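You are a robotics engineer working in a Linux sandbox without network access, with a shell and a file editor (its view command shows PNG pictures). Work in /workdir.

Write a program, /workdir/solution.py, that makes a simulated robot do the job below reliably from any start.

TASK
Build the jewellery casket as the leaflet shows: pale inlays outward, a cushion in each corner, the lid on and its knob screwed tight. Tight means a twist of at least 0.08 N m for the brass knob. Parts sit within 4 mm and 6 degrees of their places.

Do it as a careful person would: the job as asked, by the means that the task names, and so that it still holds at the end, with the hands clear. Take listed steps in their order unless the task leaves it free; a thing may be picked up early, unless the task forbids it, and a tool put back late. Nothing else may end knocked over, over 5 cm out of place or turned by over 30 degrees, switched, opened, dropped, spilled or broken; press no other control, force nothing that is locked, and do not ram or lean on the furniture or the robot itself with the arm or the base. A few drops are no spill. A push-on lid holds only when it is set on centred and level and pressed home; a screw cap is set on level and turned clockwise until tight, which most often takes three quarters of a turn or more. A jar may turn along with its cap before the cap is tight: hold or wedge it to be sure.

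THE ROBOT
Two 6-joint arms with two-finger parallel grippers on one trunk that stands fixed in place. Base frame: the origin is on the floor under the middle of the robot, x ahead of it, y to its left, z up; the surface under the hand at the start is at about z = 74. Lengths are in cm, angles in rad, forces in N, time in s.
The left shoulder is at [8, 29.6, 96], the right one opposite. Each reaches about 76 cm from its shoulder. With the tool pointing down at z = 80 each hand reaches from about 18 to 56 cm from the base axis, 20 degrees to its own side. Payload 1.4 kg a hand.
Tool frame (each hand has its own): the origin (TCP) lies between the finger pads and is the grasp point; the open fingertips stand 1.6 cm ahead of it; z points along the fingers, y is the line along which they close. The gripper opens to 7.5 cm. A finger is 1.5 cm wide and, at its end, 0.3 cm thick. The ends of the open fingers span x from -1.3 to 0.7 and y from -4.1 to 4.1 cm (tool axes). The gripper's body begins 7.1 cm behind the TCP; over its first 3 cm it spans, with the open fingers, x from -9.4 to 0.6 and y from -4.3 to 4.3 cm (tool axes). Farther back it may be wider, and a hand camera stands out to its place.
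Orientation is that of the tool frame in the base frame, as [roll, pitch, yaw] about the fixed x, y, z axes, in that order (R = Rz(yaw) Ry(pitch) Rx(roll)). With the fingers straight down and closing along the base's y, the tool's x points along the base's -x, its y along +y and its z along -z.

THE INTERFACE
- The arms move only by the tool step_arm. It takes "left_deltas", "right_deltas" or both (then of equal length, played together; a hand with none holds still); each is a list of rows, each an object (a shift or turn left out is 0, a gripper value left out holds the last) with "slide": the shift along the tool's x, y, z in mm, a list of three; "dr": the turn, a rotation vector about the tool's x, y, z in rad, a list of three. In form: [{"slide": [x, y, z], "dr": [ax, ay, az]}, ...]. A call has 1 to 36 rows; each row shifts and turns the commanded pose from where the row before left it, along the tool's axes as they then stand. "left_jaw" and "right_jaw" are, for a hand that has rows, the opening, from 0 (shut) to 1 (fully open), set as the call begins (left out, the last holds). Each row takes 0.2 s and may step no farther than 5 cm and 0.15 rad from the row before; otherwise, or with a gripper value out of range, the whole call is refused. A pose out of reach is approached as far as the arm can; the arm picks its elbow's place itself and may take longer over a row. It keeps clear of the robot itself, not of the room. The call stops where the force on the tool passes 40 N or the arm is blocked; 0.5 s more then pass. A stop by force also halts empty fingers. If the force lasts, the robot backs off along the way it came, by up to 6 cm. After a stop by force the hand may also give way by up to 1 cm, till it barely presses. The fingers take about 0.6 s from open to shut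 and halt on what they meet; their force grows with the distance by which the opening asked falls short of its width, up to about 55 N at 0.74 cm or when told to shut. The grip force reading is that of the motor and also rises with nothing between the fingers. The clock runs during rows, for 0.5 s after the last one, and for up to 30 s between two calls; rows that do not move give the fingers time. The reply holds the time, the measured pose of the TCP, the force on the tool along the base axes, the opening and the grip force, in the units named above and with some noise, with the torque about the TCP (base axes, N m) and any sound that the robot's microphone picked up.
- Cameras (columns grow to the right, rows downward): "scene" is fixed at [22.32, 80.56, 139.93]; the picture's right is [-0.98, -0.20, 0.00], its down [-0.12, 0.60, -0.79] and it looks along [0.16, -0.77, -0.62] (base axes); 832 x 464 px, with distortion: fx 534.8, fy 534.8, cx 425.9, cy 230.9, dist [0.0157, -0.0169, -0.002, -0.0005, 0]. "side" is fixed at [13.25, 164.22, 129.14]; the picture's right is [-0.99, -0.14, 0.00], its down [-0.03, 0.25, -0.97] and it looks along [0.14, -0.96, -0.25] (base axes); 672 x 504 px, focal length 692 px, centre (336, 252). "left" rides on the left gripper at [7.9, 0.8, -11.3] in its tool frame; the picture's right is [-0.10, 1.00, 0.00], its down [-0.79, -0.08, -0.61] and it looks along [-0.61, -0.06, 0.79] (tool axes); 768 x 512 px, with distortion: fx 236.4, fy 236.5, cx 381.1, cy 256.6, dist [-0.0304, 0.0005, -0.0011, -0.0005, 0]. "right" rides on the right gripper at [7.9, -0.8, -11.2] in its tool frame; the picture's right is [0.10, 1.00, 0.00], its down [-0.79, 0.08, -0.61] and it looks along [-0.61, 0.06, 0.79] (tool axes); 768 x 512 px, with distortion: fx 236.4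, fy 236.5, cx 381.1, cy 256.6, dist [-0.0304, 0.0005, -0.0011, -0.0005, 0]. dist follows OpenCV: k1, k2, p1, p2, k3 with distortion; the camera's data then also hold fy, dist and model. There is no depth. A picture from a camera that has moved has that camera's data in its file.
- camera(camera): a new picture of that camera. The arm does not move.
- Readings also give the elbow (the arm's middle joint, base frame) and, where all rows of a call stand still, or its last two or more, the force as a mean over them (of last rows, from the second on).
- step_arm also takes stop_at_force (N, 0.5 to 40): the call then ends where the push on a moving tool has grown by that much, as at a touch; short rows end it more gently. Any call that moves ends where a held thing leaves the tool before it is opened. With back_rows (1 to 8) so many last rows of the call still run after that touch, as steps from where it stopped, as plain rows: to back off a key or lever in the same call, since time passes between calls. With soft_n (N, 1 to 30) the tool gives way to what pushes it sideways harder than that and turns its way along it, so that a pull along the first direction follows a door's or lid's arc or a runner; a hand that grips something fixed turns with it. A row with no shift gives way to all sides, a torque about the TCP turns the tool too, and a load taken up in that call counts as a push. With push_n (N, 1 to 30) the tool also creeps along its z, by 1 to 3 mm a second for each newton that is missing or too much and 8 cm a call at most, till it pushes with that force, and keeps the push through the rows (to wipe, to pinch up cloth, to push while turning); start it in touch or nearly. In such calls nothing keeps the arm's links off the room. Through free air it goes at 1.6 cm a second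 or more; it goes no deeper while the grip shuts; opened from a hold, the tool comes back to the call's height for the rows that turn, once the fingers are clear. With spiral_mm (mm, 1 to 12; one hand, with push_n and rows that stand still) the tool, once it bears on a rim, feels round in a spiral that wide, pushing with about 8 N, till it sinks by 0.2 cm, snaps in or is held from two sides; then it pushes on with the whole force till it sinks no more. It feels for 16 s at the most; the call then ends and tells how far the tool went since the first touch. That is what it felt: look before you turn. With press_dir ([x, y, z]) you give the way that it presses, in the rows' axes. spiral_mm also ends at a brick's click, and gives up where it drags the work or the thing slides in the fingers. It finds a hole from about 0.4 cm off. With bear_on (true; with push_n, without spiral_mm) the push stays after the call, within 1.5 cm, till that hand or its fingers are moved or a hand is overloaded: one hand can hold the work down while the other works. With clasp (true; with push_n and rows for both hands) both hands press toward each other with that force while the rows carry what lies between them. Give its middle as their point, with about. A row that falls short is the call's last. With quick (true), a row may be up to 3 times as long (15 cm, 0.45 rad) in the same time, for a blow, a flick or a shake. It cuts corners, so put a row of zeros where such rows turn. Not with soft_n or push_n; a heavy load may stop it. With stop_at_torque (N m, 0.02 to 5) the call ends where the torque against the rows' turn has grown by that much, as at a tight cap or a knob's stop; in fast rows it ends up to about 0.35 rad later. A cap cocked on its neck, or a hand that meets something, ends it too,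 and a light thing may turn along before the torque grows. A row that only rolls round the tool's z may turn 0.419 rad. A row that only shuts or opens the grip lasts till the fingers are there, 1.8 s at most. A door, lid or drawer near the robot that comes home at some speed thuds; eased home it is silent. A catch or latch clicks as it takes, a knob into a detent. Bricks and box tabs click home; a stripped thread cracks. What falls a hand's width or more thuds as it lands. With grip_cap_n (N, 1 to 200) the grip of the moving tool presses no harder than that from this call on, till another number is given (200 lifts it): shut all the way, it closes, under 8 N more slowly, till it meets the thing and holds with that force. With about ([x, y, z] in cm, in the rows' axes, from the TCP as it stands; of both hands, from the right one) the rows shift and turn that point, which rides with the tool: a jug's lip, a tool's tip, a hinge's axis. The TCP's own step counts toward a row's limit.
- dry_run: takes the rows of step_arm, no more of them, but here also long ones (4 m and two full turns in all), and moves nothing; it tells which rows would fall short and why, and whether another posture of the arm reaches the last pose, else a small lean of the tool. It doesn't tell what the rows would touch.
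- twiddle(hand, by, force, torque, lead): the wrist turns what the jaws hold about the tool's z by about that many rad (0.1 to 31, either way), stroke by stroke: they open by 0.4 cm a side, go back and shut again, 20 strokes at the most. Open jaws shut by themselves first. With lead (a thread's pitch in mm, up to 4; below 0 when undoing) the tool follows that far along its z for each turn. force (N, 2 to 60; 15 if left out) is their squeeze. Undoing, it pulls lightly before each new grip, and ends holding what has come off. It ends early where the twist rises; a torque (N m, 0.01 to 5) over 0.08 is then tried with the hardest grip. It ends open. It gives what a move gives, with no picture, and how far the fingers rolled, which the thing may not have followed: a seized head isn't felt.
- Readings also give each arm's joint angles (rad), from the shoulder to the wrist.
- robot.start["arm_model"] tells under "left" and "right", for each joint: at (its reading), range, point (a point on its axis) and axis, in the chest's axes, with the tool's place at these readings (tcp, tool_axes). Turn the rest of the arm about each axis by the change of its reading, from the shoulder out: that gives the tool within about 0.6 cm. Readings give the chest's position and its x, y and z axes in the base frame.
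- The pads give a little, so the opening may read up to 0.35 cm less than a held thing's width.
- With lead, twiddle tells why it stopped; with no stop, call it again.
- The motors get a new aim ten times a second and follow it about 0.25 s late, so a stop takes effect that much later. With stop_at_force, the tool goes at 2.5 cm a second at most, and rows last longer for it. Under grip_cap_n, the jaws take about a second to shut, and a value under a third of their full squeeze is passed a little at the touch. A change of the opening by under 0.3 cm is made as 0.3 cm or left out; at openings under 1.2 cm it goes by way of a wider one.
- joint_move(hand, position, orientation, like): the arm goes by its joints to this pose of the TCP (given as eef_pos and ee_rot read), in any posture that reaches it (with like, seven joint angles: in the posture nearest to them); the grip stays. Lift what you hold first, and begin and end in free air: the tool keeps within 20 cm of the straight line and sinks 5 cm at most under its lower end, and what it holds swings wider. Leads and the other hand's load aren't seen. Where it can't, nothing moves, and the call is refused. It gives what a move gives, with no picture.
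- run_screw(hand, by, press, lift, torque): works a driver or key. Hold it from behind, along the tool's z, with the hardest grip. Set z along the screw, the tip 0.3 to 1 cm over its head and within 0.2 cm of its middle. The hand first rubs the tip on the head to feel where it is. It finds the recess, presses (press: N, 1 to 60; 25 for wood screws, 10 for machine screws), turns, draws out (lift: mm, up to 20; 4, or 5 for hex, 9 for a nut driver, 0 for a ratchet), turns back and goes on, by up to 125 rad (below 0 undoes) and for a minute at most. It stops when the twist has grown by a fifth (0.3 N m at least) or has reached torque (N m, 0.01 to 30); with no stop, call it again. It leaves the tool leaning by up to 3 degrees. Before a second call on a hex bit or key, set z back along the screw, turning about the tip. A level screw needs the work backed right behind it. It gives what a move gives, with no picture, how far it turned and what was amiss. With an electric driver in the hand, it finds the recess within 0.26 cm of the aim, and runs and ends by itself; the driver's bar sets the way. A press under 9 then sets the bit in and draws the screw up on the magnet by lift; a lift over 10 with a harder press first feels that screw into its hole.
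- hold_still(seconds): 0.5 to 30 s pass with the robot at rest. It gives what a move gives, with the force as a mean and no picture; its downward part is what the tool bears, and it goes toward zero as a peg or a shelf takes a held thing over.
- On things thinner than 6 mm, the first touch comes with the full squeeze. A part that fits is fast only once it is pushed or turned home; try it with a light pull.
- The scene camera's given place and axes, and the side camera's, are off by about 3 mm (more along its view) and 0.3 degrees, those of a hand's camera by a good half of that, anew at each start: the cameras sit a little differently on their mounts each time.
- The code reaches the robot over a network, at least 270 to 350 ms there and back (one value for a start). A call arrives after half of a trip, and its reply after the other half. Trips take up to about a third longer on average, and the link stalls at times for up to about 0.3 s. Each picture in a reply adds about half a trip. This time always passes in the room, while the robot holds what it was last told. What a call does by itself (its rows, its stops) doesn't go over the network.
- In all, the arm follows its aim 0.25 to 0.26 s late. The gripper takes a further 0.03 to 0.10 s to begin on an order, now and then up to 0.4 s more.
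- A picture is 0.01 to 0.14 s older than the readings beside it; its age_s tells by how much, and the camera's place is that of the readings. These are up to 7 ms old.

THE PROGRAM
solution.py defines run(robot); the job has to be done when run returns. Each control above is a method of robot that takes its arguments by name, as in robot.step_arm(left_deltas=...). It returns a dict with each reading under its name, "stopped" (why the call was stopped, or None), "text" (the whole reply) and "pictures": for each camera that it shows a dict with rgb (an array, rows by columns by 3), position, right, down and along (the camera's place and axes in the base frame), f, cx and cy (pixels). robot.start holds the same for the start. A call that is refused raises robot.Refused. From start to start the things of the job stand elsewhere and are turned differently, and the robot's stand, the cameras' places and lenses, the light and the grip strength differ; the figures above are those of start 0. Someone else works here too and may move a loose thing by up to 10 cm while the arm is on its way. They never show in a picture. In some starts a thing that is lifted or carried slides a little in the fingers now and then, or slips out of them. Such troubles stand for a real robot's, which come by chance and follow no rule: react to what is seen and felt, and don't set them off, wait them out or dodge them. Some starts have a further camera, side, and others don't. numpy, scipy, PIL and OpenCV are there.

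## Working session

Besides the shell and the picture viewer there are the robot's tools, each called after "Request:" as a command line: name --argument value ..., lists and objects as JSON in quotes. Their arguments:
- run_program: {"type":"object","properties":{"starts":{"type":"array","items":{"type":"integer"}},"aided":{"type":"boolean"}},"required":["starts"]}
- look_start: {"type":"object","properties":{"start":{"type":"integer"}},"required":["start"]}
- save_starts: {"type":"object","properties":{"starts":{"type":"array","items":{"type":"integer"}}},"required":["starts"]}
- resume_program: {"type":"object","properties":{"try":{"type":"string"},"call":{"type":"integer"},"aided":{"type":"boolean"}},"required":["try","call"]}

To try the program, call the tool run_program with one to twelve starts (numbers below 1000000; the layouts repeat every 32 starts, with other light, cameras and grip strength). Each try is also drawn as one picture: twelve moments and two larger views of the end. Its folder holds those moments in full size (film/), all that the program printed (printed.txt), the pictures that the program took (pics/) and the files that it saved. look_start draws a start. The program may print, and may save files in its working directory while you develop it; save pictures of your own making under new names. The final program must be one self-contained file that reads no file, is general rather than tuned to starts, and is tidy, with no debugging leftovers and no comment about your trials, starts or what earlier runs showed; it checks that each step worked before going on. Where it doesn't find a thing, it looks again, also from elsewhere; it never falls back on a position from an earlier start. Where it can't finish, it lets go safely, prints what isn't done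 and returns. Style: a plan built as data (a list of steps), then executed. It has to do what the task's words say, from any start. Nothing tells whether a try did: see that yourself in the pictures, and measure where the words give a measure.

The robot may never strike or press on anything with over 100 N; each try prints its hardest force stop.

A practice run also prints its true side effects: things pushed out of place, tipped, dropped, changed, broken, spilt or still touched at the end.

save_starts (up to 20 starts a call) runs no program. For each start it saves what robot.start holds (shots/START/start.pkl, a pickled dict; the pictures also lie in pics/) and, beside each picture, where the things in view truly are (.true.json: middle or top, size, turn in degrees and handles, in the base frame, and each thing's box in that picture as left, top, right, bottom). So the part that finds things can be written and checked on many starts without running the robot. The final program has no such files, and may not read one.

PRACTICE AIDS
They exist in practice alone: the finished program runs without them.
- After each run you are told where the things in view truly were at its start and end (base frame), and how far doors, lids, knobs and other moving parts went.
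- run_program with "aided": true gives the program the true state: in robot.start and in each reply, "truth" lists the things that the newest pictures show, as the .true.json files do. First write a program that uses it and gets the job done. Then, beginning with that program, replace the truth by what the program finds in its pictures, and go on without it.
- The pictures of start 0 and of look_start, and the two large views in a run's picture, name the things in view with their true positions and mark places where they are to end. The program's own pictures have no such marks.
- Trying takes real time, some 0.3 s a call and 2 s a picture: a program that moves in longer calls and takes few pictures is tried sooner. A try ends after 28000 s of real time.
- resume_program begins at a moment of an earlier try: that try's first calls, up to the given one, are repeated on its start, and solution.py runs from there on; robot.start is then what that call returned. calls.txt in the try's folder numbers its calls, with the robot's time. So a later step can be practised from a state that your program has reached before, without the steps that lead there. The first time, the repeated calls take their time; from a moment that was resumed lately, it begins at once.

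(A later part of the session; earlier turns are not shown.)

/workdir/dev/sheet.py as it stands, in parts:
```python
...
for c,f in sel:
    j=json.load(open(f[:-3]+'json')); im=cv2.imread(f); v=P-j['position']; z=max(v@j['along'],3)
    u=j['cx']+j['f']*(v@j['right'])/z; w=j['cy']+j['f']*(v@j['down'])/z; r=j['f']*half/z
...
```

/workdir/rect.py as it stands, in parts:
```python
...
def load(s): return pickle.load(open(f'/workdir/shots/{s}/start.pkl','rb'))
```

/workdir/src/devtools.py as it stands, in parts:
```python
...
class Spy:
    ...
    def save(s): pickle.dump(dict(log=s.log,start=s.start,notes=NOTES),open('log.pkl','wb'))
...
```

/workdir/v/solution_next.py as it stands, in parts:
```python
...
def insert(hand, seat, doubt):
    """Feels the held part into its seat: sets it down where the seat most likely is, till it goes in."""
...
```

Request:
run_program --starts '[7008,7010,7011,7013,7014,7018,7021,7024,7029,7030,7033,7036]'

```text
start 7008: the program ran to its end; ended at 2618 s after 1545 calls; force stops 0; side effects: none; picture: runs/050_start7008/film.png
truly, at the start (base frame, cm): corner post middle [40.5, 25.8, 78.2], turned 7.0 degrees; corner post middle [26.6, 26.7, 78.2], turned -94.0 degrees; corner post middle [22.3, 26.8, 77.1], turned -10.0 degrees; corner post middle [23.7, -16.6, 77.1], turned -47.0 degrees; long side panel middle [53.4, 34.5, 77.6], turned -90.0 degrees; long side panel middle [49.1, 34.5, 77.6], turned -90.0 degrees; short end panel middle [44.8, 34.5, 77.6], turned -90.0 degrees; short end panel middle [40.5, 34.5, 77.6], turned -90.0 degrees; long divider middle [36.2, 34.5, 76.8], turned -90.0 degrees; cross divider middle [31.9, 34.5, 76.8], turned -90.0 degrees; cross divider middle [27.6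, 34.5, 76.8], turned -90.0 degrees; red velvet cushion middle [37.4, -18.9, 76.5], turned 177.0 degrees; red velvet cushion middle [28.7, -28.7, 76.0], turned 53.0 degrees; red velvet cushion middle [25.0, -7.8, 76.5], turned 69.0 degrees; red velvet cushion middle [23.4, 8.8, 76.2], turned 131.0 degrees; casket lid middle [48.7, -15.0, 77.5], turned -90.0 degrees
truly, at the end (base frame, cm): corner post middle [39.4, 18.1, 78.6], turned 90.0 degrees; corner post middle [50.6, 2.0, 78.6], turned -91.0 degrees; corner post middle [50.7, 18.0, 78.6], turned 0.0 degrees; corner post middle [39.3, 2.1, 78.6], turned 180.0 degrees; long side panel middle [39.3, 10.1, 79.2], turned -90.0 degrees; long side panel middle [50.7, 10.0, 79.2], turned 90.0 degrees; short end panel middle [45.0, 2.1, 79.2], turned -1.0 degrees; short end panel middle [45.1, 18.1, 79.2], turned 179.0 degrees; long divider middle [45.0, 10.0, 78.4], turned -90.0 degrees; cross divider middle [45.0, 7.5, 78.4], turned 0.0 degrees; cross divider middle [45.0, 12.7, 78.4], turned 0.0 degrees; red velvet cushion middle [42.4, 4.7, 78.1], turned 180.0 degrees; red velvet cushion middle [42.1, 15.5, 78.1], turned 0.0 degrees; red velvet cushion middle [47.6, 4.7, 78.1], turned 0.0 degrees; red velvet cushion middle [47.8, 15.2, 78.1], turned -4.0 degrees; casket lid middle [45.0, 10.1, 82.1], turned -92.0 degrees

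start 7010: the program ran to its end; ended at 1960 s after 1105 calls; force stops 0; side effects: none; picture: runs/050_start7010/film.png
truly, at the start (base frame, cm): corner post middle [61.2, 18.0, 78.2], turned 27.0 degrees; corner post middle [47.8, 18.2, 78.2], turned 136.0 degrees; corner post middle [55.6, 17.3, 78.2], turned 13.0 degrees; corner post middle [37.1, 17.4, 78.2], turned -128.0 degrees; long side panel middle [58.4, 29.5, 77.6], turned -90.0 degrees; long side panel middle [54.1, 29.5, 77.6], turned -90.0 degrees; short end panel middle [49.8, 29.5, 77.6], turned -90.0 degrees; short end panel middle [45.5, 29.5, 77.6], turned -90.0 degrees; long divider middle [41.2, 29.5, 76.8], turned -90.0 degrees; cross divider middle [36.9, 29.5, 76.8], turned -90.0 degrees; cross divider middle [32.6, 29.5, 76.8], turned -90.0 degrees; red velvet cushion middle [28.7, 12.5, 76.3], turned 50.0 degrees; red velvet cushion middle [38.4, -22.3, 76.5], turned -179.0 degrees; red velvet cushion middle [28.3, -30.4, 76.1], turned -177.0 degrees; red velvet cushion middle [27.6, 5.2, 76.0], turned -112.0 degrees; casket lid middle [53.7, -20.0, 77.5], turned -90.0 degrees
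truly, at the end (base frame, cm): corner post middle [52.3, 14.7, 78.6], turned 3.0 degrees; corner post middle [41.9, -1.9, 78.6], turned -177.0 degrees; corner post middle [41.0, 14.1, 78.6], turned 93.0 degrees; corner post middle [53.2, -1.3, 78.6], turned -88.0 degrees; long side panel middle [41.4, 6.2, 79.2], turned -87.0 degrees; long side panel middle [52.8, 6.7, 79.2], turned 93.0 degrees; short end panel middle [47.5, -1.6, 79.2], turned 3.0 degrees; short end panel middle [46.7, 14.4, 79.2], turned -177.0 degrees; long divider middle [47.1, 6.4, 78.4], turned -87.0 degrees; cross divider middle [47.0, 9.0, 78.4], turned 3.0 degrees; cross divider middle [47.3, 3.8, 78.4], turned 3.0 degrees; red velvet cushion middle [43.9, 11.7, 78.1], turned 5.0 degrees; red velvet cushion middle [50.2, 1.1, 78.1], turned -178.0 degrees; red velvet cushion middle [44.5, 1.0, 78.1], turned -86.0 degrees; red velvet cushion middle [49.5, 11.6, 78.1], turned -178.0 degrees; casket lid middle [47.1, 6.4, 82.1], turned -89.0 degrees

start 7011: the program ran to its end; ended at 1940 s after 1094 calls; force stops 0; side effects: none; picture: runs/050_start7011/film.png
truly, at the start (base frame, cm): corner post middle [26.8, 10.6, 77.1], turned 127.0 degrees; corner post middle [27.0, 1.5, 77.1], turned -112.0 degrees; corner post middle [31.1, -7.4, 78.2], turned 57.0 degrees; corner post middle [36.1, 14.5, 78.2], turned 32.0 degrees; long side panel middle [58.4, 24.5, 77.6], turned -90.0 degrees; long side panel middle [54.1, 24.5, 77.6], turned -90.0 degrees; short end panel middle [49.8, 24.5, 77.6], turned -90.0 degrees; short end panel middle [45.5, 24.5, 77.6], turned -90.0 degrees; long divider middle [41.2, 24.5, 76.8], turned -90.0 degrees; cross divider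 middle [36.9, 24.5, 76.8], turned -90.0 degrees; cross divider middle [32.6, 24.5, 76.8], turned -90.0 degrees; red velvet cushion middle [34.5, -38.0, 76.2], turned -117.0 degrees; red velvet cushion middle [42.6, -24.7, 76.5], turned -143.0 degrees; red velvet cushion middle [27.2, -21.2, 75.9], turned 161.0 degrees; red velvet cushion middle [30.9, -30.6, 76.5], turned 178.0 degrees; casket lid middle [53.7, -25.0, 77.5], turned -90.0 degrees
truly, at the end (base frame, cm): corner post middle [43.2, 8.7, 78.6], turned 88.0 degrees; corner post middle [42.7, -7.3, 78.6], turned 179.0 degrees; corner post middle [54.0, -7.6, 78.6], turned -92.0 degrees; corner post middle [54.4, 8.4, 78.6], turned -1.0 degrees; long side panel middle [42.9, 0.8, 79.2], turned -92.0 degrees; long side panel middle [54.2, 0.4, 79.2], turned 89.0 degrees; short end panel middle [48.4, -7.5, 79.2], turned -2.0 degrees; short end panel middle [48.9, 8.6, 79.2], turned 178.0 degrees; long divider middle [48.6, 0.5, 78.4], turned -92.0 degrees; cross divider middle [48.6, -2.1, 78.4], turned -2.0 degrees; cross divider middle [48.7, 3.2, 78.4], turned -2.0 degrees; red velvet cushion middle [51.3, 5.9, 78.1], turned 178.0 degrees; red velvet cushion middle [51.0, -4.9, 78.1], turned -92.0 degrees; red velvet cushion middle [46.0, 6.1, 78.1], turned -1.0 degrees; red velvet cushion middle [45.4, -4.7, 78.1], turned -89.0 degrees; casket lid middle [48.5, 0.5, 82.1], turned -93.0 degrees

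start 7013: the program ran to its end; ended at 2017 s after 1145 calls; force stops 0; side effects: none; picture: runs/050_start7013/film.png
truly, at the start (base frame, cm): corner post middle [40.8, -8.5, 78.2], turned -39.0 degrees; corner post middle [38.6, 4.4, 77.1], turned -24.0 degrees; corner post middle [61.4, 10.1, 78.2], turned -158.0 degrees; corner post middle [38.7, -27.1, 77.1], turned 149.0 degrees; long side panel middle [68.4, 19.5, 77.6], turned -90.0 degrees; long side panel middle [64.1, 19.5, 77.6], turned -90.0 degrees; short end panel middle [59.8, 19.5, 77.6], turned -90.0 degrees; short end panel middle [55.5, 19.5, 77.6], turned -90.0 degrees; long divider middle [51.2, 19.5, 76.8], turned -90.0 degrees; cross divider middle [46.9, 19.5, 76.8], turned -90.0 degrees; cross divider middle [42.6, 19.5, 76.8], turned -90.0 degrees; red velvet cushion middle [41.0, -42.9, 76.2], turned 149.0 degrees; red velvet cushion middle [50.1, -26.3, 76.5], turned -117.0 degrees; red velvet cushion middle [49.2, -34.6, 76.5], turned -59.0 degrees; red velvet cushion middle [47.9, -43.7, 76.0], turned -2.0 degrees; casket lid middle [63.7, -30.0, 77.5], turned -90.0 degrees
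truly, at the end (base frame, cm): corner post middle [64.2, -12.6, 78.6], turned -90.0 degrees; corner post middle [64.4, 3.4, 78.6], turned 0.0 degrees; corner post middle [53.0, 3.5, 78.6], turned 89.0 degrees; corner post middle [52.9, -12.6, 78.6], turned 179.0 degrees; long side panel middle [53.0, -4.6, 79.2], turned -90.0 degrees; long side panel middle [64.3, -4.6, 79.2], turned 89.0 degrees; short end panel middle [58.5, -12.6, 79.2], turned 0.0 degrees; short end panel middle [58.8, 3.5, 79.2], turned 179.0 degrees; long divider middle [58.6, -4.5, 78.4], turned -91.0 degrees; cross divider middle [58.6, -7.2, 78.4], turned 0.0 degrees; cross divider middle [58.7, -2.0, 78.4], turned 0.0 degrees; red velvet cushion middle [61.1, -9.9, 78.1], turned 178.0 degrees; red velvet cushion middle [61.5, 0.8, 78.1], turned -88.0 degrees; red velvet cushion middle [55.7, -9.8, 78.1], turned 1.0 degrees; red velvet cushion middle [56.1, 0.7, 78.1], turned -1.0 degrees; casket lid middle [58.6, -4.5, 82.1], turned -93.0 degrees

start 7014: the program ran to its end; ended at 2276 s after 1259 calls; force stops 0; side effects: none; picture: runs/050_start7014/film.png
truly, at the start (base frame, cm): corner post middle [57.1, 16.4, 77.1], turned -2.0 degrees; corner post middle [59.6, -8.9, 75.3], turned 171.0 degrees; corner post middle [51.0, -13.7, 78.2], turned 0.0 degrees; corner post middle [35.9, -12.9, 78.2], turned 80.0 degrees; long side panel middle [53.4, 24.5, 77.6], turned -90.0 degrees; long side panel middle [49.1, 24.5, 77.6], turned -90.0 degrees; short end panel middle [44.8, 24.5, 77.6], turned -90.0 degrees; short end panel middle [40.5, 24.5, 77.6], turned -90.0 degrees; long divider middle [36.2, 24.5, 76.8], turned -90.0 degrees; cross divider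 middle [31.9, 24.5, 76.8], turned -90.0 degrees; cross divider middle [27.6, 24.5, 76.8], turned -90.0 degrees; red velvet cushion middle [23.6, -9.4, 76.2], turned -170.0 degrees; red velvet cushion middle [30.7, -33.6, 76.5], turned 143.0 degrees; red velvet cushion middle [22.3, 0.8, 75.9], turned -25.0 degrees; red velvet cushion middle [22.3, -18.0, 75.9], turned -127.0 degrees; casket lid middle [48.7, -25.0, 77.5], turned -90.0 degrees
truly, at the end (base frame, cm): corner post middle [50.7, 8.0, 78.6], turned 0.0 degrees; corner post middle [39.4, 8.1, 78.6], turned 89.0 degrees; corner post middle [50.6, -8.1, 78.6], turned -91.0 degrees; corner post middle [39.3, -8.0, 78.6], turned 180.0 degrees; long side panel middle [39.3, 0.1, 79.2], turned -90.0 degrees; long side panel middle [50.7, -0.1, 79.2], turned 90.0 degrees; short end panel middle [45.0, 8.0, 79.2], turned 179.0 degrees; short end panel middle [44.9, -8.0, 79.2], turned -1.0 degrees; long divider middle [45.0, 0.0, 78.4], turned -90.0 degrees; cross divider middle [45.0, -2.6, 78.4], turned -1.0 degrees; cross divider middle [45.0, 2.6, 78.4], turned -1.0 degrees; red velvet cushion middle [47.6, -5.0, 78.1], turned -91.0 degrees; red velvet cushion middle [42.0, -5.3, 78.1], turned 178.0 degrees; red velvet cushion middle [42.1, 5.4, 78.1], turned -92.0 degrees; red velvet cushion middle [47.4, 5.4, 78.1], turned 90.0 degrees; casket lid middle [45.0, 0.0, 82.1], turned -93.0 degrees

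start 7018: the program ran to its end; ended at 2479 s after 1416 calls; force stops 0; side effects: none; picture: runs/050_start7018/film.png
truly, at the start (base frame, cm): corner post middle [41.5, 3.0, 78.2], turned -18.0 degrees; corner post middle [41.9, -1.4, 78.2], turned 109.0 degrees; corner post middle [46.0, 6.3, 78.2], turned 58.0 degrees; corner post middle [37.3, 8.9, 77.1], turned 19.0 degrees; long side panel middle [68.4, 14.5, 77.6], turned -90.0 degrees; long side panel middle [64.1, 14.5, 77.6], turned -90.0 degrees; short end panel middle [59.8, 14.5, 77.6], turned -90.0 degrees; short end panel middle [55.5, 14.5, 77.6], turned -90.0 degrees; long divider middle [51.2, 14.5, 76.8], turned -90.0 degrees; cross divider middle [46.9, 14.5, 76.8], turned -90.0 degrees; cross divider middle [42.6, 14.5, 76.8], turned -90.0 degrees; red velvet cushion middle [50.5, -36.5, 76.5], turned -30.0 degrees; red velvet cushion middle [51.6, -46.5, 76.5], turned -58.0 degrees; red velvet cushion middle [42.0, -49.1, 76.0], turned 36.0 degrees; red velvet cushion middle [38.3, -39.7, 76.1], turned -130.0 degrees; casket lid middle [63.7, -35.0, 77.5], turned -90.0 degrees
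truly, at the end (base frame, cm): corner post middle [64.0, -16.8, 78.6], turned -91.0 degrees; corner post middle [52.7, -16.7, 78.6], turned -180.0 degrees; corner post middle [52.9, -0.7, 78.6], turned 88.0 degrees; corner post middle [64.1, -0.8, 78.6], turned 2.0 degrees; long side panel middle [52.8, -8.7, 79.2], turned -91.0 degrees; long side panel middle [64.1, -8.9, 79.2], turned 89.0 degrees; short end panel middle [58.3, -16.8, 79.2], turned -1.0 degrees; short end panel middle [58.5, -0.8, 79.2], turned 179.0 degrees; long divider middle [58.3, -8.7, 78.4], turned -91.0 degrees; cross divider middle [58.3, -6.2, 78.4], turned -2.0 degrees; cross divider middle [58.3, -11.3, 78.4], turned -1.0 degrees; red velvet cushion middle [60.9, -14.0, 78.1], turned 1.0 degrees; red velvet cushion middle [55.7, -3.5, 78.1], turned -1.0 degrees; red velvet cushion middle [60.9, -3.4, 78.1], turned -2.0 degrees; red velvet cushion middle [55.3, -14.0, 78.1], turned -90.0 degrees; casket lid middle [58.5, -8.8, 82.1], turned -90.0 degrees

start 7021: the program ran to its end; ended at 2015 s after 1193 calls; force stops 0; side effects: none; picture: runs/050_start7021/film.png
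truly, at the start (base frame, cm): corner post middle [32.5, -3.3, 77.1], turned 22.0 degrees; corner post middle [64.1, -23.1, 78.2], turned 39.0 degrees; corner post middle [31.8, -11.9, 77.1], turned 116.0 degrees; corner post middle [35.6, -14.8, 78.2], turned 95.0 degrees; long side panel middle [63.4, 14.5, 77.6], turned -90.0 degrees; long side panel middle [59.1, 14.5, 77.6], turned -90.0 degrees; short end panel middle [54.8, 14.5, 77.6], turned -90.0 degrees; short end panel middle [50.5, 14.5, 77.6], turned -90.0 degrees; long divider middle [46.2, 14.5, 76.8], turned -90.0 degrees; cross divider middle [41.9, 14.5, 76.8], turned -90.0 degrees; cross divider middle [37.6, 14.5, 76.8], turned -90.0 degrees; red velvet cushion middle [33.7, -23.7, 76.3], turned -96.0 degrees; red velvet cushion middle [34.7, -45.6, 76.5], turned -97.0 degrees; red velvet cushion middle [45.8, -43.6, 76.5], turned -118.0 degrees; red velvet cushion middle [37.4, -34.6, 76.5], turned 97.0 degrees; casket lid middle [58.7, -35.0, 77.5], turned -90.0 degrees
truly, at the end (base frame, cm): corner post middle [60.6, -19.1, 78.6], turned -92.0 degrees; corner post middle [60.9, -3.1, 78.6], turned -1.0 degrees; corner post middle [49.2, -18.9, 78.6], turned 179.0 degrees; corner post middle [49.6, -2.8, 78.6], turned 88.0 degrees; long side panel middle [49.4, -10.8, 79.2], turned -91.0 degrees; long side panel middle [60.8, -11.1, 79.2], turned 89.0 degrees; short end panel middle [55.3, -3.0, 79.2], turned 178.0 degrees; short end panel middle [54.9, -19.0, 79.2], turned -2.0 degrees; long divider middle [55.1, -11.0, 78.4], turned -91.0 degrees; cross divider middle [55.0, -13.6, 78.4], turned -1.0 degrees; cross divider middle [55.1, -8.4, 78.4], turned -1.0 degrees; red velvet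 cushion middle [57.8, -5.6, 78.1], turned -92.0 degrees; red velvet cushion middle [57.6, -16.4, 78.1], turned -94.0 degrees; red velvet cushion middle [52.3, -5.8, 78.1], turned 178.0 degrees; red velvet cushion middle [52.2, -16.3, 78.1], turned -178.0 degrees; casket lid middle [55.1, -11.0, 82.1], turned -93.0 degrees

start 7024: the program ran to its end; ended at 2100 s after 1181 calls; force stops 0; side effects: none; picture: runs/050_start7024/film.png
truly, at the start (base frame, cm): corner post middle [35.1, -15.8, 78.2], turned -10.0 degrees; corner post middle [61.0, 7.2, 78.2], turned -156.0 degrees; corner post middle [26.2, -25.0, 77.1], turned 157.0 degrees; corner post middle [29.7, 4.8, 78.2], turned 75.0 degrees; long side panel middle [58.4, 24.5, 77.6], turned -90.0 degrees; long side panel middle [54.1, 24.5, 77.6], turned -90.0 degrees; short end panel middle [49.8, 24.5, 77.6], turned -90.0 degrees; short end panel middle [45.5, 24.5, 77.6], turned -90.0 degrees; long divider middle [41.2, 24.5, 76.8], turned -90.0 degrees; cross divider middle [36.9, 24.5, 76.8], turned -90.0 degrees; cross divider middle [32.6, 24.5, 76.8], turned -90.0 degrees; red velvet cushion middle [42.6, -26.5, 76.5], turned 100.0 degrees; red velvet cushion middle [27.2, -11.2, 75.9], turned -82.0 degrees; red velvet cushion middle [28.1, -3.2, 76.1], turned 106.0 degrees; red velvet cushion middle [33.0, -33.5, 76.5], turned 2.0 degrees; casket lid middle [53.7, -25.0, 77.5], turned -90.0 degrees
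truly, at the end (base frame, cm): corner post middle [54.1, 8.6, 78.6], turned 0.0 degrees; corner post middle [53.9, -7.4, 78.6], turned -91.0 degrees; corner post middle [42.5, -7.2, 78.6], turned 180.0 degrees; corner post middle [42.7, 8.8, 78.6], turned 89.0 degrees; long side panel middle [42.6, 0.8, 79.2], turned -91.0 degrees; long side panel middle [54.0, 0.6, 79.2], turned 89.0 degrees; short end panel middle [48.1, -7.3, 79.2], turned -1.0 degrees; short end panel middle [48.4, 8.7, 79.2], turned 179.0 degrees; long divider middle [48.3, 0.7, 78.4], turned -91.0 degrees; cross divider middle [48.3, -1.9, 78.4], turned -1.0 degrees; cross divider middle [48.3, 3.3, 78.4], turned -1.0 degrees; red velvet cushion middle [50.8, -4.6, 78.1], turned 177.0 degrees; red velvet cushion middle [45.7, 6.2, 78.1], turned 1.0 degrees; red velvet cushion middle [51.3, 5.9, 78.1], turned 176.0 degrees; red velvet cushion middle [45.4, -4.7, 78.1], turned 90.0 degrees; casket lid middle [48.3, 0.7, 82.1], turned -93.0 degrees

start 7029: the program ran to its end; ended at 2150 s after 1237 calls; force stops 0; side effects: none; picture: runs/050_start7029/film.png
truly, at the start (base frame, cm): corner post middle [64.9, 12.1, 74.9], turned -104.0 degrees; corner post middle [26.5, -17.6, 77.1], turned -105.0 degrees; corner post middle [36.6, -9.6, 78.2], turned 21.0 degrees; corner post middle [28.4, -12.7, 77.1], turned 123.0 degrees; long side panel middle [58.4, 24.5, 77.6], turned -90.0 degrees; long side panel middle [54.1, 24.5, 77.6], turned -90.0 degrees; short end panel middle [49.8, 24.5, 77.6], turned -90.0 degrees; short end panel middle [45.5, 24.5, 77.6], turned -90.0 degrees; long divider middle [41.2, 24.5, 76.8], turned -90.0 degrees; cross divider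 middle [36.9, 24.5, 76.8], turned -90.0 degrees; cross divider middle [32.6, 24.5, 76.8], turned -90.0 degrees; red velvet cushion middle [38.2, 5.2, 76.5], turned -179.0 degrees; red velvet cushion middle [40.2, -28.6, 76.5], turned 2.0 degrees; red velvet cushion middle [28.1, 9.0, 76.1], turned -31.0 degrees; red velvet cushion middle [32.9, -37.9, 76.2], turned -86.0 degrees; casket lid middle [53.7, -25.0, 77.5], turned -90.0 degrees
truly, at the end (base frame, cm): corner post middle [54.1, 8.5, 78.6], turned 0.0 degrees; corner post middle [42.8, -7.5, 78.6], turned -180.0 degrees; corner post middle [54.1, -7.5, 78.6], turned -90.0 degrees; corner post middle [42.8, 8.5, 78.6], turned 90.0 degrees; long side panel middle [42.8, 0.5, 79.2], turned -90.0 degrees; long side panel middle [54.1, 0.5, 79.2], turned 90.0 degrees; short end panel middle [48.4, -7.5, 79.2], turned 0.0 degrees; short end panel middle [48.5, 8.5, 79.2], turned -180.0 degrees; long divider middle [48.4, 0.5, 78.4], turned -90.0 degrees; cross divider middle [48.5, -2.1, 78.4], turned 0.0 degrees; cross divider middle [48.4, 3.1, 78.4], turned 0.0 degrees; red velvet cushion middle [51.0, 5.9, 78.1], turned 87.0 degrees; red velvet cushion middle [50.9, -4.9, 78.1], turned 87.0 degrees; red velvet cushion middle [45.7, 5.7, 78.1], turned -86.0 degrees; red velvet cushion middle [45.6, -4.9, 78.1], turned -2.0 degrees; casket lid middle [48.5, 0.5, 82.1], turned -91.0 degrees

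start 7030: the program ran to its end; ended at 1797 s after 1083 calls; force stops 0; side effects: none; picture: runs/050_start7030/film.png
truly, at the start (base frame, cm): corner post middle [22.0, 19.7, 77.1], turned -117.0 degrees; corner post middle [33.5, 14.0, 78.2], turned 134.0 degrees; corner post middle [32.1, 18.2, 78.2], turned 85.0 degrees; corner post middle [33.1, -5.7, 78.2], turned 154.0 degrees; long side panel middle [53.4, 34.5, 77.6], turned -90.0 degrees; long side panel middle [49.1, 34.5, 77.6], turned -90.0 degrees; short end panel middle [44.8, 34.5, 77.6], turned -90.0 degrees; short end panel middle [40.5, 34.5, 77.6], turned -90.0 degrees; long divider middle [36.2, 34.5, 76.8], turned -90.0 degrees; cross divider middle [31.9, 34.5, 76.8], turned -90.0 degrees; cross divider middle [27.6, 34.5, 76.8], turned -90.0 degrees; red velvet cushion middle [38.3, -28.9, 76.0], turned -34.0 degrees; red velvet cushion middle [34.3, -11.7, 76.5], turned -85.0 degrees; red velvet cushion middle [26.3, -2.8, 76.5], turned 121.0 degrees; red velvet cushion middle [24.6, -17.1, 76.5], turned 47.0 degrees; casket lid middle [48.7, -15.0, 77.5], turned -90.0 degrees
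truly, at the end (base frame, cm): corner post middle [50.7, 18.0, 78.6], turned 0.0 degrees; corner post middle [39.3, 18.1, 78.6], turned 90.0 degrees; corner post middle [39.3, 2.0, 78.6], turned 180.0 degrees; corner post middle [50.6, 2.0, 78.6], turned -91.0 degrees; long side panel middle [50.6, 9.9, 79.2], turned 90.0 degrees; long side panel middle [39.3, 10.1, 79.2], turned -90.0 degrees; short end panel middle [44.9, 2.0, 79.2], turned 0.0 degrees; short end panel middle [45.0, 18.0, 79.2], turned 180.0 degrees; long divider middle [44.9, 10.0, 78.4], turned -90.0 degrees; cross divider middle [44.9, 12.7, 78.4], turned -1.0 degrees; cross divider middle [44.9, 7.5, 78.4], turned -1.0 degrees; red velvet cushion middle [42.1, 15.5, 78.1], turned 179.0 degrees; red velvet cushion middle [47.7, 4.8, 78.1], turned -89.0 degrees; red velvet cushion middle [47.6, 15.4, 78.1], turned 93.0 degrees; red velvet cushion middle [42.3, 4.7, 78.1], turned 2.0 degrees; casket lid middle [45.0, 10.0, 82.1], turned -92.0 degrees

start 7033: the program ran to its end; ended at 2461 s after 1367 calls; force stops 0; side effects: none; picture: runs/050_start7033/film.png
truly, at the start (base frame, cm): corner post middle [44.7, 37.2, 78.2], turned -179.0 degrees; corner post middle [50.8, -14.7, 78.2], turned 39.0 degrees; corner post middle [68.6, -7.5, 78.2], turned 75.0 degrees; corner post middle [38.7, 14.6, 77.1], turned 19.0 degrees; long side panel middle [68.4, 29.5, 77.6], turned -90.0 degrees; long side panel middle [64.1, 29.5, 77.6], turned -90.0 degrees; short end panel middle [59.8, 29.5, 77.6], turned -90.0 degrees; short end panel middle [55.5, 29.5, 77.6], turned -90.0 degrees; long divider middle [51.2, 29.5, 76.8], turned -90.0 degrees; cross divider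 middle [46.9, 29.5, 76.8], turned -90.0 degrees; cross divider middle [42.6, 29.5, 76.8], turned -90.0 degrees; red velvet cushion middle [37.3, -8.5, 75.9], turned 102.0 degrees; red velvet cushion middle [52.1, -24.5, 76.5], turned -94.0 degrees; red velvet cushion middle [38.1, 2.9, 76.1], turned 108.0 degrees; red velvet cushion middle [50.9, -31.1, 76.5], turned -43.0 degrees; casket lid middle [63.7, -20.0, 77.5], turned -90.0 degrees
truly, at the end (base frame, cm): corner post middle [52.4, 13.2, 78.6], turned 90.0 degrees; corner post middle [63.9, -2.7, 78.6], turned -90.0 degrees; corner post middle [52.5, -2.8, 78.6], turned -179.0 degrees; corner post middle [63.7, 13.3, 78.6], turned 1.0 degrees; long side panel middle [63.8, 5.2, 79.2], turned 90.0 degrees; long side panel middle [52.5, 5.2, 79.2], turned -90.0 degrees; short end panel middle [58.1, -2.8, 79.2], turned 0.0 degrees; short end panel middle [58.1, 13.2, 79.2], turned -180.0 degrees; long divider middle [58.1, 5.2, 78.4], turned -90.0 degrees; cross divider middle [58.1, 2.7, 78.4], turned 0.0 degrees; cross divider middle [58.1, 7.8, 78.4], turned 0.0 degrees; red velvet cushion middle [55.1, 10.4, 78.1], turned 3.0 degrees; red velvet cushion middle [55.2, 0.1, 78.1], turned -1.0 degrees; red velvet cushion middle [60.6, 10.6, 78.1], turned 91.0 degrees; red velvet cushion middle [61.1, 0.0, 78.1], turned -90.0 degrees; casket lid middle [58.2, 5.2, 82.1], turned -92.0 degrees

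start 7036: the program ran to its end; ended at 1910 s after 1122 calls; force stops 0; side effects: none; picture: runs/050_start7036/film.png
truly, at the start (base frame, cm): corner post middle [32.0, 2.8, 77.1], turned 153.0 degrees; corner post middle [35.4, 12.6, 78.2], turned 145.0 degrees; corner post middle [34.8, 22.8, 78.2], turned 49.0 degrees; corner post middle [48.7, -33.4, 77.1], turned -109.0 degrees; long side panel middle [63.4, 29.5, 77.6], turned -90.0 degrees; long side panel middle [59.1, 29.5, 77.6], turned -90.0 degrees; short end panel middle [54.8, 29.5, 77.6], turned -90.0 degrees; short end panel middle [50.5, 29.5, 77.6], turned -90.0 degrees; long divider middle [46.2, 29.5, 76.8], turned -90.0 degrees; cross divider middle [41.9, 29.5, 76.8], turned -90.0 degrees; cross divider middle [37.6, 29.5, 76.8], turned -90.0 degrees; red velvet cushion middle [46.3, -11.6, 76.5], turned 170.0 degrees; red velvet cushion middle [45.6, -20.5, 76.5], turned -38.0 degrees; red velvet cushion middle [36.5, -15.6, 76.5], turned -180.0 degrees; red velvet cushion middle [38.7, -8.9, 76.5], turned 137.0 degrees; casket lid middle [58.7, -20.0, 77.5], turned -90.0 degrees
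truly, at the end (base frame, cm): corner post middle [47.5, -3.0, 78.6], turned -180.0 degrees; corner post middle [47.5, 13.0, 78.6], turned 89.0 degrees; corner post middle [58.8, 13.0, 78.6], turned 0.0 degrees; corner post middle [58.8, -3.0, 78.6], turned -90.0 degrees; long side panel middle [47.5, 5.1, 79.2], turned -90.0 degrees; long side panel middle [58.8, 4.9, 79.2], turned 90.0 degrees; short end panel middle [53.1, -3.0, 79.2], turned 0.0 degrees; short end panel middle [53.2, 13.0, 79.2], turned 180.0 degrees; long divider middle [53.1, 5.0, 78.4], turned -90.0 degrees; cross divider middle [53.1, 7.6, 78.4], turned 0.0 degrees; cross divider middle [53.1, 2.4, 78.4], turned -1.0 degrees; red velvet cushion middle [56.0, -0.1, 78.1], turned 177.0 degrees; red velvet cushion middle [50.5, -0.4, 78.1], turned -90.0 degrees; red velvet cushion middle [50.4, 10.2, 78.1], turned 90.0 degrees; red velvet cushion middle [55.6, 10.4, 78.1], turned 88.0 degrees; casket lid middle [53.2, 5.0, 82.1], turned -92.0 degrees
```

```bash
cd /workdir; cat > dev/tol050.py <<'E'
import numpy as np
R={
7008:dict(p=[(39.4,18.1,90),(50.6,2.0,-91),(50.7,18.0,0),(39.3,2.1,180)],L=[(39.3,10.1,-90),(50.7,10.0,90)],s=[(45.0,2.1,-1),(45.1,18.1,179)],d=[(45,10,-90)],x=[(45,7.5,0),(45,12.7,0)],c=[(42.4,4.7,180),(42.1,15.5,0),(47.6,4.7,0),(47.8,15.2,-4)],l=[(45,10.1,-92)]),
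7010:dict(p=[(52.3,14.7,3),(41.9,-1.9,-177),(41,14.1,93),(53.2,-1.3,-88)],L=[(41.4,6.2,-87),(52.8,6.7,93)],s=[(47.5,-1.6,3),(46.7,14.4,-177)],d=[(47.1,6.4,-87)],x=[(47,9,3),(47.3,3.8,3)],c=[(43.9,11.7,5),(50.2,1.1,-178),(44.5,1,-86),(49.5,11.6,-178)],l=[(47.1,6.4,-89)]),
7011:dict(p=[(43.2,8.7,88),(42.7,-7.3,179),(54,-7.6,-92),(54.4,8.4,-1)],L=[(42.9,.8,-92),(54.2,.4,89)],s=[(48.4,-7.5,-2),(48.9,8.6,178)],d=[(48.6,.5,-92)],x=[(48.6,-2.1,-2),(48.7,3.2,-2)],c=[(51.3,5.9,178),(51,-4.9,-92),(46,6.1,-1),(45.4,-4.7,-89)],l=[(48.5,.5,-93)]),
7013:dict(p=[(64.2,-12.6,-90),(64.4,3.4,0),(53,3.5,89),(52.9,-12.6,179)],L=[(53,-4.6,-90),(64.3,-4.6,89)],s=[(58.5,-12.6,0),(58.8,3.5,179)],d=[(58.6,-4.5,-91)],x=[(58.6,-7.2,0),(58.7,-2,0)],c=[(61.1,-9.9,178),(61.5,.8,-88),(55.7,-9.8,1),(56.1,.7,-1)],l=[(58.6,-4.5,-93)]),
7014:dict(p=[(50.7,8,0),(39.4,8.1,89),(50.6,-8.1,-91),(39.3,-8,180)],L=[(39.3,.1,-90),(50.7,-.1,90)],s=[(45,8,179),(44.9,-8,-1)],d=[(45,0,-90)],x=[(45,-2.6,-1),(45,2.6,-1)],c=[(47.6,-5,-91),(42,-5.3,178),(42.1,5.4,-92),(47.4,5.4,90)],l=[(45,0,-93)]),
7018:dict(p=[(64,-16.8,-91),(52.7,-16.7,-180),(52.9,-.7,88),(64.1,-.8,2)],L=[(52.8,-8.7,-91),(64.1,-8.9,89)],s=[(58.3,-16.8,-1),(58.5,-.8,179)],d=[(58.3,-8.7,-91)],x=[(58.3,-6.2,-2),(58.3,-11.3,-1)],c=[(60.9,-14,1),(55.7,-3.5,-1),(60.9,-3.4,-2),(55.3,-14,-90)],l=[(58.5,-8.8,-90)]),
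7021:dict(p=[(60.6,-19.1,-92),(60.9,-3.1,-1),(49.2,-18.9,179),(49.6,-2.8,88)],L=[(49.4,-10.8,-91),(60.8,-11.1,89)],s=[(55.3,-3,178),(54.9,-19,-2)],d=[(55.1,-11,-91)],x=[(55,-13.6,-1),(55.1,-8.4,-1)],c=[(57.8,-5.6,-92),(57.6,-16.4,-94),(52.3,-5.8,178),(52.2,-16.3,-178)],l=[(55.1,-11,-93)]),
7024:dict(p=[(54.1,8.6,0),(53.9,-7.4,-91),(42.5,-7.2,180),(42.7,8.8,89)],L=[(42.6,.8,-91),(54,.6,89)],s=[(48.1,-7.3,-1),(48.4,8.7,179)],d=[(48.3,.7,-91)],x=[(48.3,-1.9,-1),(48.3,3.3,-1)],c=[(50.8,-4.6,177),(45.7,6.2,1),(51.3,5.9,176),(45.4,-4.7,90)],l=[(48.3,.7,-93)]),
7029:dict(p=[(54.1,8.5,0),(42.8,-7.5,-180),(54.1,-7.5,-90),(42.8,8.5,90)],L=[(42.8,.5,-90),(54.1,.5,90)],s=[(48.4,-7.5,0),(48.5,8.5,-180)],d=[(48.4,.5,-90)],x=[(48.5,-2.1,0),(48.4,3.1,0)],c=[(51,5.9,87),(50.9,-4.9,87),(45.7,5.7,-86),(45.6,-4.9,-2)],l=[(48.5,.5,-91)]),
7030:dict(p=[(50.7,18,0),(39.3,18.1,90),(39.3,2,180),(50.6,2,-91)],L=[(50.6,9.9,90),(39.3,10.1,-90)],s=[(44.9,2,0),(45,18,180)],d=[(44.9,10,-90)],x=[(44.9,12.7,-1),(44.9,7.5,-1)],c=[(42.1,15.5,179),(47.7,4.8,-89),(47.6,15.4,93),(42.3,4.7,2)],l=[(45,10,-92)]),
7033:dict(p=[(52.4,13.2,90),(63.9,-2.7,-90),(52.5,-2.8,-179),(63.7,13.3,1)],L=[(63.8,5.2,90),(52.5,5.2,-90)],s=[(58.1,-2.8,0),(58.1,13.2,-180)],d=[(58.1,5.2,-90)],x=[(58.1,2.7,0),(58.1,7.8,0)],c=[(55.1,10.4,3),(55.2,.1,-1),(60.6,10.6,91),(61.1,0,-90)],l=[(58.2,5.2,-92)]),
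7036:dict(p=[(47.5,-3,-180),(47.5,13,89),(58.8,13,0),(58.8,-3,-90)],L=[(47.5,5.1,-90),(58.8,4.9,90)],s=[(53.1,-3,0),(53.2,13,180)],d=[(53.1,5,-90)],x=[(53.1,7.6,0),(53.1,2.4,-1)],c=[(56,-.1,177),(50.5,-.4,-90),(50.4,10.2,90),(55.6,10.4,88)],l=[(53.2,5,-92)]),
}
seat=dict(p=(5.6,8),L=(5.6,0),s=(0,8),d=(0,0),x=(0,2.6),c=(2.725,5.225),l=(0,0))
def check(st,r):
    P=np.array(r['p']+r['L']+r['s'])[:,:2]; c=P.mean(0); Q=P-c
    ref=np.array([np.sign(q)*seat[k] for k in 'pLs' for q in np.array(r[k])[:,:2]-c])
    a=np.arctan2((ref[:,0]*Q[:,1]-ref[:,1]*Q[:,0]).sum(),(ref*Q).sum()); Rm=np.array([[np.cos(a),-np.sin(a)],[np.sin(a),np.cos(a)]]); out=[]
    for k,v in r.items():
        v=np.array(v,float); q=(v[:,:2]-c)@Rm; off=np.linalg.norm(q-np.sign(q)*seat[k],axis=1)*10; y=v[:,2]-np.degrees(a)
        if k=='p': y=y-np.where(q[:,1]>0,np.where(q[:,0]>0,0,90),np.where(q[:,0]>0,-90,180)); m=360
        elif k=='L': y=y-90*np.sign(q[:,0]); m=360
        elif k=='s': y=y-180*(q[:,1]>0); m=360
        elif k in 'dl': y=y+90; m=180
        else: m=90 if k=='c' else 180
        y=(y+m/2)%m-m/2; out.append(f'{k}:{off.max():.1f}mm/{np.abs(y).max():.1f}')
    print(st,f'yaw {np.degrees(a):4.1f}',*out)
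if __name__=='__main__':
    for st,r in R.items(): check(st,r)
E
python dev/tol050.py; for d in runs/050_*; do echo "$d: $(cat $d/printed.txt | head -5 | tr '\n' '|' | cut -c1-300)"; done; tail -3 runs/050_start7008/calls.txt; ls runs/050_start7008/film
```

```text
7008 yaw -0.4 p:0.7mm/0.6 L:1.1mm/0.4 s:0.6mm/0.6 d:0.6mm/0.4 x:0.5mm/0.4 c:3.0mm/3.6 l:0.4mm/1.6
7010 yaw  3.0 p:0.9mm/1.0 L:1.4mm/0.0 s:0.3mm/0.0 d:0.1mm/0.0 x:0.6mm/0.0 c:2.9mm/2.0 l:0.1mm/2.0
7011 yaw -1.7 p:0.6mm/0.7 L:1.2mm/0.7 s:0.9mm/0.3 d:0.6mm/0.3 x:1.1mm/0.3 c:3.3mm/2.7 l:1.1mm/1.3
7013 yaw -0.5 p:1.1mm/0.5 L:0.9mm/0.5 s:1.2mm/0.5 d:0.8mm/0.5 x:0.5mm/0.5 c:2.3mm/2.5 l:0.8mm/2.5
7014 yaw -0.5 p:0.9mm/0.5 L:1.3mm/0.5 s:0.5mm/0.5 d:0.1mm/0.5 x:0.3mm/0.5 c:4.1mm/1.5 l:0.1mm/2.5
7018 yaw -0.6 p:0.7mm/2.6 L:1.0mm/0.4 s:0.5mm/0.4 d:1.5mm/0.4 x:1.6mm/1.4 c:3.6mm/1.6 l:0.8mm/0.6
7021 yaw -1.3 p:1.2mm/0.7 L:1.1mm/0.3 s:0.4mm/0.7 d:0.3mm/0.3 x:0.5mm/0.3 c:2.5mm/3.3 l:0.3mm/1.7
7024 yaw -0.9 p:1.4mm/0.9 L:1.1mm/0.1 s:0.6mm/0.1 d:0.1mm/0.1 x:0.5mm/0.1 c:2.4mm/3.1 l:0.1mm/2.1
7029 yaw -0.1 p:0.6mm/0.1 L:0.5mm/0.1 s:0.4mm/0.1 d:0.5mm/0.1 x:0.5mm/0.1 c:3.2mm/4.1 l:0.5mm/0.9
7030 yaw -0.3 p:1.2mm/0.7 L:0.9mm/0.3 s:0.2mm/0.3 d:0.6mm/0.3 x:1.2mm/0.7 c:3.0mm/3.3 l:0.4mm/1.7
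7033 yaw  0.4 p:1.3mm/0.6 L:1.0mm/0.4 s:0.8mm/0.4 d:0.4mm/0.4 x:0.9mm/0.4 c:2.7mm/2.6 l:0.8mm/2.4
7036 yaw -0.2 p:0.8mm/0.8 L:1.0mm/0.2 s:0.2mm/0.2 d:0.5mm/0.2 x:0.6mm/0.8 c:3.5mm/2.8 l:0.5mm/1.8
runs/050_start7008: 
runs/050_start7010: 
runs/050_start7011: 
runs/050_start7013: 
runs/050_start7014: 
runs/050_start7018: 
runs/050_start7021: 
runs/050_start7024: 
runs/050_start7029: 
runs/050_start7030: 
runs/050_start7033: 
runs/050_start7036: 
1543 2611.5 s camera
1544 2612.3 s dry_run
1545 2617.6 s step_arm
00_0s.png
01_570s.png
02_1155s.png
03_1449s.png
04_1588s.png
05_1719s.png
06_1895s.png
07_1956s.png
08_2124s.png
09_2158s.png
10_2322s.png
11_2618s.png
```

```bash
cd /workdir && cat dev/sheet.py; python - <<'E'
import glob,json,numpy as np,cv2,sys
from PIL import Image
sys.path.insert(0,'dev'); from tol050 import R
tiles=[]
for st,r in R.items():
    fs=sorted(glob.glob(f'runs/050_start{st}/pics/*scene.png'),key=lambda f:int(f.split('/')[-1].split('_')[0])); f=fs[-1]
    j=json.load(open(f[:-4]+'.json')); 
    last=sorted(glob.glob(f'runs/050_start{st}/film/*'))[-1]; im=np.array(Image.open(last).convert('RGB'))
    P=np.array([*r['l'][0][:2],80.5])-j['position']; z=P@j['along']; u=j['cx']+j['f']*(P@j['right'])/z; v=j['cy']+j['f']*(P@j['down'])/z
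    s=im.shape[1]/832; u*=s; v*=s; h=int(62*s)
    t=cv2.resize(im[int(v)-h:int(v)+h,int(u)-h:int(u)+h],(372,372),interpolation=cv2.INTER_CUBIC); t=(255*(t/255.)**0.7).astype(np.uint8).copy()
    cv2.putText(t,str(st),(4,20),0,.7,(255,255,0),2); tiles.append(t)
print(im.shape)
Image.fromarray(np.vstack([np.hstack(tiles[i:i+4]) for i in (0,4,8)])).save('v/a.png')
E
```

```text
"""sheet.py run cam x y z half_cm ncols calls... : crops of the pictures nearest to those calls, about a point."""
import sys,glob,json,numpy as np,cv2
run,cam=sys.argv[1:3]; P=np.array(list(map(float,sys.argv[3:6]))); half=float(sys.argv[6]); nc=int(sys.argv[7])
d=f'/workdir/runs/{run}'
cams=[int(l.split()[0]) for l in open(d+'/calls.txt') if l.split()[-1]=='camera']
files=sorted((f for f in glob.glob(d+'/pics/*.png') if not f.split('/')[-1].startswith('000')),key=lambda f:int(f.split('/')[-1].split('_')[0]))
pics=[(c,f) for c,f in zip(cams,files) if f.endswith(cam+'.png')]
pics.sort(); sel=[]
for a in sys.argv[8:]:
    if ':' in a:
        lo,hi=map(int,a.split(':')); sel+=[p for p in pics if lo<=p[0]<=hi]
    else: sel.append(min(pics,key=lambda p:abs(p[0]-int(a))))
S=1260//nc; tiles=[]
for c,f in sel:
    j=json.load(open(f[:-3]+'json')); im=cv2.imread(f); v=P-j['position']; z=max(v@j['along'],3)
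    u=j['cx']+j['f']*(v@j['right'])/z; w=j['cy']+j['f']*(v@j['down'])/z; r=j['f']*half/z
    M=np.array([[S/2/r,0,S/2-u*S/2/r],[0,S/2/r,S/2-w*S/2/r]]); t=cv2.warpAffine(im,M,(S,S),flags=cv2.INTER_CUBIC)
    t=(255*(t/255.)**0.7).astype(np.uint8); cv2.putText(t,str(c),(3,14),0,0.5,(0,255,255),1); tiles.append(t)
while len(tiles)%nc: tiles.append(np.zeros((S,S,3),np.uint8))
cv2.imwrite('/workdir/v/a.png',np.vstack([np.hstack(tiles[i:i+nc]) for i in range(0,len(tiles),nc)])); print(len(sel))
(400, 640, 3)
```

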